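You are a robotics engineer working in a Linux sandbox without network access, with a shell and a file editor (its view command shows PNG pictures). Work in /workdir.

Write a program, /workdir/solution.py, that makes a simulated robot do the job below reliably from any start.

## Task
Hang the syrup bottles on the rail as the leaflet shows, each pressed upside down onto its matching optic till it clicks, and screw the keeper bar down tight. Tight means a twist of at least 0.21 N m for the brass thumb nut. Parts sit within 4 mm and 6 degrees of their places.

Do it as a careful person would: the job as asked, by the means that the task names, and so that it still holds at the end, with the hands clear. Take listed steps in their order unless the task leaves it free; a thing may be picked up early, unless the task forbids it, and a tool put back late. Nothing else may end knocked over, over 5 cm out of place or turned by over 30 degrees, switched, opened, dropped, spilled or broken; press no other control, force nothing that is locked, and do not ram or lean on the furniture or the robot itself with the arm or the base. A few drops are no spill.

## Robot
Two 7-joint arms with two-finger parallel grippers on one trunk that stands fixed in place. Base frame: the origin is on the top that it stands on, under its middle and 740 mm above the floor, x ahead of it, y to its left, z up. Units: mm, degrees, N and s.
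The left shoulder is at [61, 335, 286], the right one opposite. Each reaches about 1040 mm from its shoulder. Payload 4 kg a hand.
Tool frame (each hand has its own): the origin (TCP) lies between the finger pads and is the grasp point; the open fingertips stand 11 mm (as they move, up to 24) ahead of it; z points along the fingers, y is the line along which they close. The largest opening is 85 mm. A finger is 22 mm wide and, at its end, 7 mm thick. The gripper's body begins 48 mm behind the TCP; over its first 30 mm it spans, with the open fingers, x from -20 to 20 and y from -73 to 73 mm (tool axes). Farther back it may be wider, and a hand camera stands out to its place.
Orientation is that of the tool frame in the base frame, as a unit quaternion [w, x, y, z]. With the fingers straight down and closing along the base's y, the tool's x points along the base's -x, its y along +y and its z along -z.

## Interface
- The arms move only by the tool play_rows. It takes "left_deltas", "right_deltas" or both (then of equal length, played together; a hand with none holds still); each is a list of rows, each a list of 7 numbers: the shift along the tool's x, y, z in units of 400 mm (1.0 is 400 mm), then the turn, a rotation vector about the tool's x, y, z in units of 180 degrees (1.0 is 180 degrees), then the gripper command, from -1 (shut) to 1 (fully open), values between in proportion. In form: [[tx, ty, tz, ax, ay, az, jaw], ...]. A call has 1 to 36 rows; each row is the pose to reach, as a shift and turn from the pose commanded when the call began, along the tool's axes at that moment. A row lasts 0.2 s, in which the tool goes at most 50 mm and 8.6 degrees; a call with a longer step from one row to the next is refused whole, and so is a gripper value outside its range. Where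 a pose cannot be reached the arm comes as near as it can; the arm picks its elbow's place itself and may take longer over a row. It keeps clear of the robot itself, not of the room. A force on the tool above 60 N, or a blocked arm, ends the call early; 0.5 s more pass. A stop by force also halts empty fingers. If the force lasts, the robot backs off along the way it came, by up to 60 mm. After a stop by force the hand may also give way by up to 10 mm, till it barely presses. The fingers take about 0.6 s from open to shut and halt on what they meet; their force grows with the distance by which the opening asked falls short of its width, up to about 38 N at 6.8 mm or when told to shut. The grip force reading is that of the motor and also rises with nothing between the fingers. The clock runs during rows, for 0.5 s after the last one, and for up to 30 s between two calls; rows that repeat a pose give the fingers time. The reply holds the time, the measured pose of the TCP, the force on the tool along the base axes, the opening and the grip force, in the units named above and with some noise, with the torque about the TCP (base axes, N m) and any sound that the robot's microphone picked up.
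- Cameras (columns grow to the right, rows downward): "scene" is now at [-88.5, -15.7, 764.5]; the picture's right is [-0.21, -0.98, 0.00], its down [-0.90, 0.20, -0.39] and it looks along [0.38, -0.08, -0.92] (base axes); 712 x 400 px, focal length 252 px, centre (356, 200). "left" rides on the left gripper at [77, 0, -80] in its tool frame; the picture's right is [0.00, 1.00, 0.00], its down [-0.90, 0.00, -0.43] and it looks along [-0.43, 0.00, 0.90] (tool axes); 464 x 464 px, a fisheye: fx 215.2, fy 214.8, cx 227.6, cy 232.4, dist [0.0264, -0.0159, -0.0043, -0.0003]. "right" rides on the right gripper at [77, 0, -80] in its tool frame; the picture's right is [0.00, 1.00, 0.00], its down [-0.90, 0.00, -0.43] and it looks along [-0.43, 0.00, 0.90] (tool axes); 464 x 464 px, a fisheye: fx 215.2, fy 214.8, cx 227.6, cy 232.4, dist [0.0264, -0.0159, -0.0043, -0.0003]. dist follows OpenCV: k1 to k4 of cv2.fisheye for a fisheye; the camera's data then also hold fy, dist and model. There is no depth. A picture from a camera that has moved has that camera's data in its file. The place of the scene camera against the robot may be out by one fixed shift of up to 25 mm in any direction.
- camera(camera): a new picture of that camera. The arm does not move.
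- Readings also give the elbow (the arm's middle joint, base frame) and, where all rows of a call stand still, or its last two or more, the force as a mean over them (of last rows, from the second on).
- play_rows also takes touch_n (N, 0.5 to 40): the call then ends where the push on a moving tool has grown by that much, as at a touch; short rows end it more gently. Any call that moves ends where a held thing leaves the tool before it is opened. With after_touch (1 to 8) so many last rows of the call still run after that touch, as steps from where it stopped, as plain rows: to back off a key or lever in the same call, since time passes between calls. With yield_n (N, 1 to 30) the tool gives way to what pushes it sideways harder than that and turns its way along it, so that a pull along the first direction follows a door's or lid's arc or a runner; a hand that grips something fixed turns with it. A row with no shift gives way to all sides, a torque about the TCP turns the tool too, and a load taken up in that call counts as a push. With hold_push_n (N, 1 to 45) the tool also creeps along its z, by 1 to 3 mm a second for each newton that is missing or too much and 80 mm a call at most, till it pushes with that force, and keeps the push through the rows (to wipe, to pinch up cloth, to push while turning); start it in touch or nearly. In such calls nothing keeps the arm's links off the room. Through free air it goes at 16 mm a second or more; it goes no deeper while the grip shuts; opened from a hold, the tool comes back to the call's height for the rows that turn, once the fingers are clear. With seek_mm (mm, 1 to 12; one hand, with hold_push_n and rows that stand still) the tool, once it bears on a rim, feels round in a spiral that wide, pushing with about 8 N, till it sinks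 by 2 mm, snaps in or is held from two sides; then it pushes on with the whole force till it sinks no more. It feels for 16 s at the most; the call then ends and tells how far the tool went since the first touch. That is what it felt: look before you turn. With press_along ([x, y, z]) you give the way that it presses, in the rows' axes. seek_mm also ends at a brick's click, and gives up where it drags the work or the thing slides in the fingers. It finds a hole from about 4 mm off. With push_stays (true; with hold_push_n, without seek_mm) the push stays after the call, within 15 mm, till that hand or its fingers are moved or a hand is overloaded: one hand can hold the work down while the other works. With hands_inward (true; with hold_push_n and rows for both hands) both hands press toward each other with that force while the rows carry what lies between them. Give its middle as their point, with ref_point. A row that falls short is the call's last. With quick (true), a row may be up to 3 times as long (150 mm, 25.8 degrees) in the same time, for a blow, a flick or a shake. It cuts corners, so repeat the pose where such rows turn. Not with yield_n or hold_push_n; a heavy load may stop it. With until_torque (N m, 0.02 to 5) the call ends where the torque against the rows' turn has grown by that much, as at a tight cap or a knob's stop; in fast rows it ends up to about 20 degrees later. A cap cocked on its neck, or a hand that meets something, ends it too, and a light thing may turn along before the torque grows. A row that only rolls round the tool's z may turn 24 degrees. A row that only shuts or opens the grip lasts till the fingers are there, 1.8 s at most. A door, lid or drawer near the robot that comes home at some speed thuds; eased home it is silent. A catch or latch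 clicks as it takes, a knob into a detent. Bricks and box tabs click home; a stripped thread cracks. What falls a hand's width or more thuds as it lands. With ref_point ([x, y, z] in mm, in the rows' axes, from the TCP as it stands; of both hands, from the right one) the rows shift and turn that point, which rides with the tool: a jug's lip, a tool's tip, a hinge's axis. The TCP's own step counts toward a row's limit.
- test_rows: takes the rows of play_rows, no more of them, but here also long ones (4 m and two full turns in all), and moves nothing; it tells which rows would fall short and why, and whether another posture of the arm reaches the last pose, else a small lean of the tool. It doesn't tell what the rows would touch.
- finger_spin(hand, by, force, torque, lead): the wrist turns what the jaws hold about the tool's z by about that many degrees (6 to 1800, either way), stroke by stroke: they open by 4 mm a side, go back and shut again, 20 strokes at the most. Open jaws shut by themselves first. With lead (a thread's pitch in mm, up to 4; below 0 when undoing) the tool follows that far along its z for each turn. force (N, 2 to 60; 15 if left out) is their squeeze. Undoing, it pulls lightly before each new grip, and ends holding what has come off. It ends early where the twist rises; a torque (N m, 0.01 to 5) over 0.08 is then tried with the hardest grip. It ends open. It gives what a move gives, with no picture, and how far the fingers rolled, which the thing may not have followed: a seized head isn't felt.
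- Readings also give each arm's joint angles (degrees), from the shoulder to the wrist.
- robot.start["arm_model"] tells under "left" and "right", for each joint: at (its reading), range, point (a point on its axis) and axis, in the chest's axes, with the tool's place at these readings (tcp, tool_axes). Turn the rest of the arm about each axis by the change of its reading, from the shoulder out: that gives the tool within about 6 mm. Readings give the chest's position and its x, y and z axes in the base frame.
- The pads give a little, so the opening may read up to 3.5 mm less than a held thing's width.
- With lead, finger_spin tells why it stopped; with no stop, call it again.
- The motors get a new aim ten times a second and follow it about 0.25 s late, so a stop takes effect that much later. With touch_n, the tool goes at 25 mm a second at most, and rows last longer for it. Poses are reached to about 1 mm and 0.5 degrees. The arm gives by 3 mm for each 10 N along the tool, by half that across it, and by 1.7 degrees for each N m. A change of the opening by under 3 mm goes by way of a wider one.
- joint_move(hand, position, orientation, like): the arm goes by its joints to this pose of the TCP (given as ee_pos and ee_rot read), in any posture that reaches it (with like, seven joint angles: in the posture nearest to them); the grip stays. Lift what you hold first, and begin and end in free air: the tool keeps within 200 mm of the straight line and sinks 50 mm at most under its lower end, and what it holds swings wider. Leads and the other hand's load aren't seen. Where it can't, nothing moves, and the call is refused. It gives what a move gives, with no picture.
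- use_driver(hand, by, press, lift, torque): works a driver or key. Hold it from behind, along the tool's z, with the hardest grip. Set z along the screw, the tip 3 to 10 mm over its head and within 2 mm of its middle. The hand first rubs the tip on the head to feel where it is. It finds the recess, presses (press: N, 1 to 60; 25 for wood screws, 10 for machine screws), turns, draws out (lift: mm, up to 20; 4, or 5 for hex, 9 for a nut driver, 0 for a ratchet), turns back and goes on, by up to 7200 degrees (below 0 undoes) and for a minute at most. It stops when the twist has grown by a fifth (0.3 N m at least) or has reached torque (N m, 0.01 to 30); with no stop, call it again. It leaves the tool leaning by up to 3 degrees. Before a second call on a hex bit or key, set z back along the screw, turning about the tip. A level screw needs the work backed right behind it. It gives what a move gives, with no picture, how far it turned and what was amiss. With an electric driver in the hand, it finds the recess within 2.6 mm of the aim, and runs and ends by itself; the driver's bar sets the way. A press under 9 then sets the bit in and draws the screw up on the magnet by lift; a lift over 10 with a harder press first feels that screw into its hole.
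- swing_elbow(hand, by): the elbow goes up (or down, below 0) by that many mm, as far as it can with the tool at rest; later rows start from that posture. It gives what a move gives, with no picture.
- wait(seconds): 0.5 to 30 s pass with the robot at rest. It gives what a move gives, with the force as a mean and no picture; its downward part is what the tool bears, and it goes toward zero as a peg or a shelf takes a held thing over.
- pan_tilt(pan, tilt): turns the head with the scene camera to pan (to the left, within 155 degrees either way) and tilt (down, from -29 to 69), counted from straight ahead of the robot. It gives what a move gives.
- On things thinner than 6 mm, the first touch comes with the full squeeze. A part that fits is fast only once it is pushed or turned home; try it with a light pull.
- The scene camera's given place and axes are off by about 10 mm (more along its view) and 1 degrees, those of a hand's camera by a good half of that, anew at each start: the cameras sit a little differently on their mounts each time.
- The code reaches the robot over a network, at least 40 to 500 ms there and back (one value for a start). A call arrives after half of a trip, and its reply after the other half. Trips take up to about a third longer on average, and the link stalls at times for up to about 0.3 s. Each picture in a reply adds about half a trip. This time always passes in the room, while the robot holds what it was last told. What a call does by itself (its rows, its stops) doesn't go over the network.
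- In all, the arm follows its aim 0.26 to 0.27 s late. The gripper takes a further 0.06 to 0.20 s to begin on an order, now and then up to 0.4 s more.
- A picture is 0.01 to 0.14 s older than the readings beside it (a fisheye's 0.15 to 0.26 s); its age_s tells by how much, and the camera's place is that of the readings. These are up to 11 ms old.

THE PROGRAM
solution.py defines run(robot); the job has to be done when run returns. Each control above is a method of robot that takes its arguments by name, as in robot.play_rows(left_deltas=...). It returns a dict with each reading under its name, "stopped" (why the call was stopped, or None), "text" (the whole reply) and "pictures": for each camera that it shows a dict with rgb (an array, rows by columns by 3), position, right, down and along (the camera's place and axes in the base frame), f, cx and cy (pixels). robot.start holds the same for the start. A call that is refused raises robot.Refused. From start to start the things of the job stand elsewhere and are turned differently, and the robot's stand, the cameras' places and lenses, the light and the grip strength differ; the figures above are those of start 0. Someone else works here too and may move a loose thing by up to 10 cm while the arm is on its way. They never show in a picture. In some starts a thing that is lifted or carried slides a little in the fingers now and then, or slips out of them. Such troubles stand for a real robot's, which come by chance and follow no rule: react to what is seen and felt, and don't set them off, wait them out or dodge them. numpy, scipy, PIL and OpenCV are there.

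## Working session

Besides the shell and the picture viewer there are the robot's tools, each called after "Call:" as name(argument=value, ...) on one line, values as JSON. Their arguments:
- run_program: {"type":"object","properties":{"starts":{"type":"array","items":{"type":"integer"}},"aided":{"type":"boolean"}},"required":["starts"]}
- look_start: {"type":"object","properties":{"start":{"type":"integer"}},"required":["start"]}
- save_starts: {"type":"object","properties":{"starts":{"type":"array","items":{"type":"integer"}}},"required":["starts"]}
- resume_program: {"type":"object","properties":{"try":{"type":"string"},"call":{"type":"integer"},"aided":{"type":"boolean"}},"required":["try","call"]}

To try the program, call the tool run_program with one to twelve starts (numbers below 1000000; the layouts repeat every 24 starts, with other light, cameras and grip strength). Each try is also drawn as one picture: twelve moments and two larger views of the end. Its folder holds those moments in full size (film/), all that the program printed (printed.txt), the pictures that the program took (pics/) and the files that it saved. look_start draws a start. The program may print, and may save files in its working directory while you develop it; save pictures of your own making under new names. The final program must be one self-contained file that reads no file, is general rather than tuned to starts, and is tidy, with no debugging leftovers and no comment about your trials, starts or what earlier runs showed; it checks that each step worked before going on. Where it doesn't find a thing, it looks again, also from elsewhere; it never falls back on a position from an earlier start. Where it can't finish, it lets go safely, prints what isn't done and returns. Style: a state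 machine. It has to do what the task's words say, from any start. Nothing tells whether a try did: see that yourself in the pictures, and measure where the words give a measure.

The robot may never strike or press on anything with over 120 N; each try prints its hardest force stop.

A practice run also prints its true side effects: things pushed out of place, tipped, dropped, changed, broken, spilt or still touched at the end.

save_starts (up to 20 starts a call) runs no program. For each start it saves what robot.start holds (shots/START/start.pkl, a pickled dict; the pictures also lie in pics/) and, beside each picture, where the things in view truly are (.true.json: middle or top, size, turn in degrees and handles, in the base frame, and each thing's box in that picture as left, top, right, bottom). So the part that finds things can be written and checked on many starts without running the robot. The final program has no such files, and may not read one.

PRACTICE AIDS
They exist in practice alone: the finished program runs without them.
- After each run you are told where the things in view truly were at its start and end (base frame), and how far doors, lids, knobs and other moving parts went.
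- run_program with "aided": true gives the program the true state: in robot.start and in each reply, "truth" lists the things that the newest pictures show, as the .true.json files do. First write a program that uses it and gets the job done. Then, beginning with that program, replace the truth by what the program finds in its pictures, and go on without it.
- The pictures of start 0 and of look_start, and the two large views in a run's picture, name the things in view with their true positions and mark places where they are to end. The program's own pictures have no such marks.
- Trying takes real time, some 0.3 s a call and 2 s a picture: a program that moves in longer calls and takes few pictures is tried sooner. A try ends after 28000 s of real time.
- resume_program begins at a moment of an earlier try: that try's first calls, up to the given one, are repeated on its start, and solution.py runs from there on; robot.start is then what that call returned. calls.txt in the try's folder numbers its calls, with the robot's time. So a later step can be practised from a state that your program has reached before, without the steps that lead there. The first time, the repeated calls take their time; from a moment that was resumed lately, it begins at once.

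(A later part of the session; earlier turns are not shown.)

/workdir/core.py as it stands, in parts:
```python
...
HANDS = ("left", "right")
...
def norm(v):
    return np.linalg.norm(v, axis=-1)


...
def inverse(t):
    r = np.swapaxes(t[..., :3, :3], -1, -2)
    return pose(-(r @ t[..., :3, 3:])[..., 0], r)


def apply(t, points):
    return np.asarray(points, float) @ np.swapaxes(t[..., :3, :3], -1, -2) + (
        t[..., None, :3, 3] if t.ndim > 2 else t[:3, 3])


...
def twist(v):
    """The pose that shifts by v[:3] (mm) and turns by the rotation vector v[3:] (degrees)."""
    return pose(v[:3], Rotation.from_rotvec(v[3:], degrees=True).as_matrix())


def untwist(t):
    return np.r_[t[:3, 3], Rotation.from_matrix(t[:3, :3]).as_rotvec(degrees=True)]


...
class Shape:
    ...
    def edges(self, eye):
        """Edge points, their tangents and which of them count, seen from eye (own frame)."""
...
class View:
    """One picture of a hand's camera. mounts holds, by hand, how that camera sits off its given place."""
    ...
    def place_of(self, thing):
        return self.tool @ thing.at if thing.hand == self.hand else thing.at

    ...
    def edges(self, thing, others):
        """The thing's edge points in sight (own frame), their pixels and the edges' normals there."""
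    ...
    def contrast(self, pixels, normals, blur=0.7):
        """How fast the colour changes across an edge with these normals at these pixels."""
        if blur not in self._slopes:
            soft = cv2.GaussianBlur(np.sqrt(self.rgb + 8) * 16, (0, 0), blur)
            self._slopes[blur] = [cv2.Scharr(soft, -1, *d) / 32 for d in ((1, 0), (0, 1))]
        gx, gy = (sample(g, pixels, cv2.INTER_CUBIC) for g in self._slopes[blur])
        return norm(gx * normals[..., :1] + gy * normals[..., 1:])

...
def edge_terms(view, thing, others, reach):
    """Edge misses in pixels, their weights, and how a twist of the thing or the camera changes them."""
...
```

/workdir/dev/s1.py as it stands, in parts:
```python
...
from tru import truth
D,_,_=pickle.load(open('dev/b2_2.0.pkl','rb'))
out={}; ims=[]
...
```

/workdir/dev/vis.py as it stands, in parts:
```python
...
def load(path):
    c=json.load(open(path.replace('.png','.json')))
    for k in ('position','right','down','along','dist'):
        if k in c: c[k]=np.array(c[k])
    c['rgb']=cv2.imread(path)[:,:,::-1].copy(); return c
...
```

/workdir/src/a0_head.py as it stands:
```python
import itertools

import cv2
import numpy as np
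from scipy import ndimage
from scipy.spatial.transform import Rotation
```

Call:
run_program(starts=[3], aided=true)

```text
start 3: the program ran to its end; ended at 84 s after 64 calls; force stops 0; side effects: none; picture: runs/008_start3/film.png
truly, at the start (base frame, mm): rail bracket middle [306.0, -395.0, 21.0], turned 75.0 degrees; red optic middle [388.0, -532.0, 52.0], turned -45.0 degrees; rail bracket middle [112.0, -568.0, 21.0], turned -152.0 degrees; yellow optic middle [259.0, -472.0, 52.0], turned 66.0 degrees; rail bracket middle [128.0, -497.0, 21.0], turned -34.0 degrees; green optic middle [264.0, -307.0, 52.0], turned 140.0 degrees; spacer sleeve middle [303.0, -212.0, 23.0], turned -57.0 degrees; spacer sleeve middle [325.0, 157.0, 23.0], turned -157.0 degrees; keeper bar middle [374.0, -269.0, 16.0], turned 89.0 degrees; red syrup bottle middle [193.0, 199.0, 75.0], turned -125.0 degrees; yellow syrup bottle middle [317.0, -41.0, 75.0], turned -78.0 degrees; green syrup bottle middle [178.0, 77.0, 75.0], turned -91.0 degrees; brass thumb nut middle [408.0, 119.0, 9.0], turned -34.0 degrees; brass thumb nut middle [399.0, -57.0, 9.0], turned -70.0 degrees
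truly, at the end (base frame, mm): rail bracket middle [306.0, -395.0, 21.0], turned 75.0 degrees; red optic middle [388.0, -532.0, 52.0], turned -45.0 degrees; rail bracket middle [112.0, -568.0, 21.0], turned -152.0 degrees; yellow optic middle [259.0, -472.0, 52.0], turned 66.0 degrees; rail bracket middle [128.0, -497.0, 21.0], turned -34.0 degrees; green optic middle [264.0, -307.0, 52.0], turned 140.0 degrees; spacer sleeve middle [303.0, -212.0, 23.0], turned -57.0 degrees; spacer sleeve middle [325.0, 157.0, 23.0], turned -157.0 degrees; keeper bar middle [374.0, -269.0, 16.0], turned 89.0 degrees; red syrup bottle middle [193.0, 199.0, 75.0], turned -125.0 degrees; yellow syrup bottle middle [317.0, -41.0, 75.0], turned -78.0 degrees; green syrup bottle middle [178.0, 77.0, 75.0], turned -91.0 degrees; brass thumb nut middle [408.0, 119.0, 9.0], turned -34.0 degrees; brass thumb nut middle [399.0, -57.0, 9.0], turned -70.0 degrees
_top_z': [0.0, 18.0]}], 'pictures': {}}
{'stopped': None, 'text': 'left hand would fall short: row 1 (row 1: joint 4 at its end (1 is at the shoulder); short by 304.0 mm and 0.0 degrees; no clear posture reaches the last pose from here)', 'left hand would fall short': 'row 1 (row 1: joint 4 at its end (1 is at the shoulder); short by 304.0 mm and 0.0 degrees; no clear posture reaches the last pose from here)', 'truth': [{'name': 'rail bracket', 'centre': [306.0, -395.0, 21.0], 'size': [34.0, 37.0, 42.0], 'yaw': 75.0, 'tilt': 0, 'foot_top_z': [0.0, 42.0]}, {'name': 'red optic', 'centre': [388.0, -532.0, 52.0], 'size': [45.0, 61.0, 103.0], 'yaw': -45.0, 'tilt': 0, 'foot_top_z': [0.0, 103.0]}, {'name': 'rail bracket', 'centre': [112.0, -568.0, 21.0], 'size': [34.0, 37.0, 42.0], 'yaw': -152.0, 'tilt': 0, 'foot_top_z': [0.0, 42.0]}, {'name':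 'yellow optic', 'centre': [259.0, -472.0, 52.0], 'size': [45.0, 61.0, 103.0], 'yaw': 66.0, 'tilt': 0, 'foot_top_z': [0.0, 103.0]}, {'name': 'rail bracket', 'centre': [128.0, -497.0, 21.0], 'size': [34.0, 37.0, 42.0], 'yaw': -34.0, 'tilt': 0, 'foot_top_z': [0.0, 42.0]}, {'name': 'green optic', 'centre': [264.0, -307.0, 52.0], 'size': [45.0, 61.0, 103.0], 'yaw': 140.0, 'tilt': 0, 'foot_top_z': [0.0, 103.0]}, {'name': 'spacer sleeve', 'centre': [303.0, -212.0, 23.0], 'size': [22.0, 21.0, 45.0], 'yaw': -57.0, 'tilt': 0, 'foot_top_z': [0.0, 45.0]}, {'name': 'spacer sleeve', 'centre': [325.0, 157.0, 23.0], 'size': [22.0, 21.0, 45.0], 'yaw': -157.0, 'tilt': 0, 'foot_top_z': [0.0, 45.0]}, {'name': 'keeper bar', 'centre': [374.0, -269.0, 16.0], 'size': [344.0, 30.0, 8.0], 'yaw': 89.0, 'tilt': 0, 'foot_top_z': [12.0, 20.0]}, {'name': 'red syrup bottle', 'centre': [193.0, 199.0, 75.0], 'size': [50.0, 50.0, 150.0], 'yaw': -125.0, 'tilt': 180, 'foot_top_z': [0.0, 150.0]}, {'name': 'yellow syrup bottle', 'centre': [317.0, -41.0, 75.0], 'size': [50.0, 50.0, 150.0], 'yaw': -78.0, 'tilt': 180, 'foot_top_z': [0.0, 150.0]}, {'name': 'green syrup bottle', 'centre': [178.0, 77.0, 75.0], 'size': [50.0, 50.0, 150.0], 'yaw': -91.0, 'tilt': 180, 'foot_top_z': [0.0, 150.0]}, {'name': 'brass thumb nut', 'centre': [408.0, 119.0, 9.0], 'size': [32.0, 30.0, 18.0], 'yaw': -34.0, 'tilt': 0, 'foot_top_z': [0.0, 18.0]}, {'name': 'brass thumb nut', 'centre': [399.0, -57.0, 9.0], 'size': [32.0, 30.0, 18.0], 'yaw': -70.0, 'tilt': 0, 'foot_top_z': [0.0, 18.0]}], 'pictures': {}}
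60 76.1 60.2 0.0
45 78.0 45.1 0.1
30 79.8 30.5 0.1
10 81.6 10.5 0.0
0 83.3 0.0 20.9
```

```bash
cd /workdir; d=$(ls -d runs/*/ | tail -1); grep -v " jm " $d/printed.txt | head -26 | cut -c1-230
```

```text
jm read-cmd [-0.2 -0.4 -0.1] cam-read [-0.86  0.39  0.27] tool [-0.86 -0.39 -0.27] rot cam-cmd [-0.06 -0.1  -0.05] fk-read [0.62 0.11 0.13] q [ 1.5 -0.1  2.   0.1 -0.5 -0.1  0.4]
wait read-cmd [-0.2 -0.4 -0.1] cam-read [-0.87  0.39  0.27] tool [-0.87 -0.39 -0.28] rot cam-cmd [-0.06 -0.09 -0.06] fk-read [0.62 0.11 0.13] q [ 1.5 -0.1  2.   0.1 -0.5 -0.1  0.4]
still read-cmd [-0.2 -0.4  0. ] cam-read [-0.87  0.39  0.17] tool [-0.87 -0.39 -0.18] rot cam-cmd [-0.06 -0.09 -0.05] fk-read [0.62 0.11 0.03] q [ 1.5 -0.1  2.   0.1 -0.5 -0.1  0.4]
down20 read-cmd [ 0.1 -0.4 -0.8] cam-read [-1.21  0.34  0.52] tool [-1.21 -0.33 -0.52] rot cam-cmd [-0.02 -0.06 -0.05] fk-read [ 0.09 -0.31 -0.12] q [ 1.4  0.4  1.8  3.3 -0.5 -3.7  0.4]
x.4 read-cmd [-0.3 -0.4 -0.3] cam-read [-1.17  0.32  0.19] tool [-1.17 -0.32 -0.2 ] rot cam-cmd [-0.04 -0.09 -0.05] fk-read [0.43 0.28 0.1 ] q [ 1.4  0.3  1.9  3.3 -0.5 -3.7  0.4]
jm read-cmd [ 0.  -0.2 -0.1] cam-read [-0.95  0.47  0.13] tool [ 0.47 -0.95 -0.14] rot cam-cmd [-0.09 -0.11 -0.38] fk-read [0.39 0.7  0.32] q [ 0.8 -0.2  1.   0.2 -0.2 -0.2  0.6]
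wait read-cmd [ 0.1 -0.2 -0.2] cam-read [-0.85  0.19  0.12] tool [ 0.19 -0.85 -0.12] rot cam-cmd [-0.08 -0.12  0.14] fk-read [-0.32 -0.41 -0.3 ] q [ 0.9 -0.1  1.   0.2 -0.3 -0.2  0.1]
still read-cmd [ 0.1 -0.2 -0.2] cam-read [-0.84  0.18  0.13] tool [ 0.19 -0.84 -0.13] rot cam-cmd [-0.09 -0.13  0.14] fk-read [-0.32 -0.41 -0.3 ] q [ 0.9 -0.1  1.   0.2 -0.3 -0.2  0.1]
down20 read-cmd [0.  0.1 0.6] cam-read [-1.2   0.19  0.11] tool [ 0.19 -1.2  -0.11] rot cam-cmd [-0.08 -0.09  0.13] fk-read [ 0.37 -0.14 -0.25] q [ 0.8  0.3  1.   3.2 -0.3 -3.6  0.1]
x.4 read-cmd [ 0.1 -0.3  0.9] cam-read [-1.16  0.17  0.03] tool [ 0.18 -1.16 -0.04] rot cam-cmd [-0.09 -0.11  0.13] fk-read [ 0.2  -0.1   0.17] q [ 0.8  0.2  1.   3.2 -0.3 -3.6  0.1]
jm read-cmd [-0.1 -0.5 -0.4] cam-read [-0.86  0.7   0.49] tool [ 0.71 -0.85 -0.49] rot cam-cmd [-0.07 -0.12  0.13] fk-read [-0.18 -0.05  0.36] q [ 0.5 -0.   0.6  0.1 -0.1 -0.1 -0.1]
wait read-cmd [0.3 0.  0. ] cam-read [-1.26  0.28  0.22] tool [ 0.28 -1.26 -0.22] rot cam-cmd [-0.09 -0.11  0.13] fk-read [-0.36 -0.28  0.27] q [ 0.4 -0.1  0.6  0.2 -0.2 -0.2 -0. ]
still read-cmd [0.3 0.  0. ] cam-read [-1.27  0.28  0.22] tool [ 0.28 -1.27 -0.22] rot cam-cmd [-0.09 -0.12  0.13] fk-read [-0.36 -0.28  0.27] q [ 0.4 -0.1  0.6  0.2 -0.2 -0.2 -0. ]
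down20 read-cmd [-0.3 -0.1  0.1] cam-read [-0.88  0.61  0.11] tool [ 0.61 -0.88 -0.11] rot cam-cmd [-0.07 -0.11  0.12] fk-read [ 0.16  0.13 -0.17] q [ 0.4  0.1  0.6  3.6 -0.2 -3.7 -0. ]
x.4 read-cmd [-0.1 -0.4  0.5] cam-read [-1.17  0.39 -0.18] tool [ 0.39 -1.17  0.18] rot cam-cmd [-0.08 -0.12  0.12] fk-read [-0.04  0.03 -0.57] q [ 0.4  0.1  0.6  3.6 -0.2 -3.7 -0. ]
jm read-cmd [-0.5  0.   0.3] cam-read [-0.91  0.33  0.06] tool [-0.33  0.91 -0.07] rot cam-cmd [-0.11 -0.19 -0.17] fk-read [ 0.4  -0.08  0.21] q [ 1.8 -0.3  1.5  0.1  0.2 -0.1 -0.2]
wait read-cmd [-0.4  0.   0.2] cam-read [-0.93  0.34  0.06] tool [-0.34  0.93 -0.07] rot cam-cmd [-0.11 -0.18 -0.17] fk-read [ 0.3  -0.08  0.31] q [ 1.8 -0.3  1.5  0.1  0.2 -0.1 -0.2]
still read-cmd [-0.4  0.   0.2] cam-read [-0.93  0.34  0.06] tool [-0.34  0.93 -0.07] rot cam-cmd [-0.11 -0.18 -0.17] fk-read [ 0.3  -0.08  0.31] q [ 1.8 -0.3  1.5  0.1  0.2 -0.1 -0.2]
down20 read-cmd [ 0.1 -0.2  0.2] cam-read [-0.8   0.41 -0.28] tool [-0.4   0.8   0.28] rot cam-cmd [-0.06  0.07 -0.15] fk-read [ 0.23 -0.05 -0.04] q [ 1.8  0.6  1.5  3.2  0.2 -3.9 -0.2]
x.4 read-cmd [0.3 0.1 0.1] cam-read [-0.97  0.5  -0.08] tool [-0.49  0.97  0.08] rot cam-cmd [-0.07  0.06 -0.15] fk-read [0.21 0.03 0.17] q [ 1.8  0.7  1.5  3.1  0.2 -3.8 -0.2]
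jm read-cmd [ 0.  -0.4  0.2] cam-read [-1.54  0.61  0.14] tool [-1.54 -0.61 -0.15] rot cam-cmd [-0.1  -0.04  0.12] fk-read [-0.16  0.59 -0.02] q [ 0.8 -0.1  1.1  0.  -0.3  0.   0.1]
wait read-cmd [-0.1 -0.4  0.2] cam-read [-1.44  0.63  0.14] tool [-1.44 -0.63 -0.15] rot cam-cmd [-0.1  -0.04  0.1 ] fk-read [-0.06  0.59 -0.02] q [ 0.8 -0.1  1.1  0.  -0.3  0.   0.2]
still read-cmd [-0.1 -0.4  0.2] cam-read [-1.44  0.62  0.14] tool [-1.44 -0.63 -0.15] rot cam-cmd [-0.1  -0.04  0.11] fk-read [-0.06  0.59 -0.02] q [ 0.8 -0.1  1.1  0.  -0.3  0.   0.2]
down20 read-cmd [ 0.2 -0.3  0.1] cam-read [-1.38  0.44  0.58] tool [-1.38 -0.44 -0.58] rot cam-cmd [-0.09 -0.02  0.1 ] fk-read [-0.23 -0.1  -0.23] q [ 0.8  0.6  1.   2.9 -0.3 -3.5  0.2]
x.4 read-cmd [-0.4 -0.3  0.4] cam-read [-1.16  0.44  0.36] tool [-1.16 -0.44 -0.36] rot cam-cmd [-0.09 -0.03  0.1 ] fk-read [-0.07 -0.1   0.16] q [ 0.8  0.5  1.   2.9 -0.3 -3.5  0.2]
time: 73.2
```

```bash
cd /workdir; export OMP_NUM_THREADS=1 OPENBLAS_NUM_THREADS=1; python3 - <<'E'
import re
s=open('src/c_view.py').read()
s=s.replace("""            soft = cv2.GaussianBlur(np.sqrt(self.rgb + 8) * 16, (0, 0), blur)
            self._slopes[blur] = [cv2.Scharr(soft, -1, *d) / 32 for d in ((1, 0), (0, 1))]
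""","""            soft = cv2.GaussianBlur(128 * (self.rgb / 128) ** 1.5 / 1.5, (0, 0), blur)
            level = (cv2.GaussianBlur(self.rgb.mean(2), (0, 0), 6)[..., None] + 10) / 128
            self._slopes[blur] = [cv2.Scharr(soft, -1, *d) / 32 / level for d in ((1, 0), (0, 1))]
""")
open('src/c_view.py','w').write(s)
E
cat src/a0_head.py src/a_math.py src/b_shape.py src/c_view.py > core.py
cat > dev/b3.py <<'E'
from dev.b1 import *
D,m,ats=pickle.load(open('dev/b2_2.0.pkl','rb')); mounts.update(m)
for t,a in zip(T,ats): t.at=a
T[0].prior=T[0].at
for t in T: t.shape=t.fn(D)
# linearised test with extra params: per hand base twist(6), lens f,cx,cy,k1; per view twist
rows=[]
for vi,v in enumerate(views):
    for ti,t in enumerate(T):
        if t not in v.things: continue
        r=edge_terms(v,t,v.things,1.5)
        if r is None: continue
        idx,miss,w,Jt,Jm=r; _,P,px,nr=v.edges(t,v.things); W=apply(v.place_of(t),P); g=Jt[:,:3]@v.place_of(t)[:3,:3].T
        Jb=-np.hstack([g,np.radians(np.cross(W,g))])*(t.hand is None)
        d=px-v.centre; Jl=np.column_stack([(d*nr).sum(1)/100,nr,(d*nr).sum(1)*(norm(d)/215)**2/100])
        rows.append((vi,ti,HANDS.index(v.hand),miss,w/(1+(miss/.4)**2),Jt,Jm,Jb,Jl))
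def solve(sb,sl,sv):
    nT=len(T); n=12+12+8+6*nT+6*len(views); H=np.zeros((n,n)); g=np.zeros(n); Js=[]
    for vi,ti,h,miss,w,Jt,Jm,Jb,Jl in rows:
        J=np.zeros((len(miss),n)); J[:,6*h:6*h+6]=Jm; J[:,12+6*h:18+6*h]=Jb; J[:,24+4*h:28+4*h]=Jl; J[:,32+6*ti:38+6*ti]=Jt
        if T[ti].hand is None: J[:,32+6*nT+6*vi:38+6*nT+6*vi]=Jm
        H+=J.T@(J*w[:,None]); g+=J.T@(w*miss); Js.append(J)
    sig=np.r_[[8,8,8,1.5,1.5,1.5]*2,sb,sb,sl,sl,*[t.sig for t in T],list(sv)*len(views)]
    d=np.r_[np.zeros(32),*[untwist(inverse(t.at)@t.prior) for t in T],np.zeros(6*len(views))]
    x=np.linalg.solve(H+np.diag(1/sig**2),g+d/sig**2)
    e=sum((r[4]*(r[3]-J@x)**2).sum() for r,J in zip(rows,Js))/sum(r[4].sum() for r in rows)
    print('rms',np.sqrt(e).round(4),'base',x[12:24],'lens',x[24:32]); return x[32+6*nT:].reshape(-1,6)
z=[1e-4]*6
solve(z,z[:4],z); solve([2,2,2,.2,.2,.2],z[:4],z); solve(z,[2,2,2,2],z); solve([2,2,2,.2,.2,.2],[2,2,2,2],z)
print(solve([2,2,2,.2,.2,.2],[2,2,2,2],[1,1,1,.2,.2,.2]).std(0))
d=pickle.load(open('shots/22/start.pkl','rb'))
for h in HANDS: print(h,View(d['pictures'][h],h,mounts).tool[:3,3]-d[h+'_ee_pos'])
E
python3 -m dev.b3; grep -a "left hand\|would" runs/008_start3/printed.txt | cut -c1-300
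```

```text
rms 0.348 base [-0.  0.  0. -0. -0.  0.  0. -0. -0. -0.  0. -0.] lens [-0. -0. -0. -0.  0. -0.  0. -0.]
rms 0.3335 base [-0.11  0.34  0.48  0.03  0.07  0.02 -0.1  -0.18 -0.06 -0.01  0.02 -0.  ] lens [-0. -0. -0. -0.  0. -0.  0. -0.]
rms 0.3455 base [-0.  0.  0. -0. -0.  0.  0. -0. -0. -0.  0. -0.] lens [ 0.07 -0.42  0.08 -0.13  0.11 -0.27  0.32 -0.08]
rms 0.3322 base [-0.12  0.35  0.42  0.03  0.07  0.02 -0.09 -0.16 -0.09 -0.01  0.01 -0.01] lens [-0.01 -0.03 -0.03 -0.03  0.07 -0.28  0.27 -0.07]
rms 0.3225 base [-0.03  0.47  0.3   0.01  0.02  0.01 -0.1  -0.17  0.07  0.    0.02  0.  ] lens [ 0.09  0.16  0.21 -0.08  0.11 -0.    0.12 -0.08]
[0.17 0.14 0.15 0.03 0.03 0.04]
left [-0.06 -0.4   0.24]
right [-0.06  0.73  0.64]
{'stopped': None, 'text': "left hand would fall short: row 1 (row 1: the arm would meet the robot's body; short by 72.0 mm and 0.0 degrees; no clear posture reaches the last pose from here)", 'left hand would fall short': "row 1 (row 1: the arm would meet the robot's body; short by 72.0 mm and 0.0 d
{'stopped': None, 'text': 'left hand would fall short: row 1 (row 1: joint 4 at its end (1 is at the shoulder); short by 304.0 mm and 0.0 degrees; no clear posture reaches the last pose from here)', 'left hand would fall short': 'row 1 (row 1: joint 4 at its end (1 is at the shoulder); short by 304.
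```

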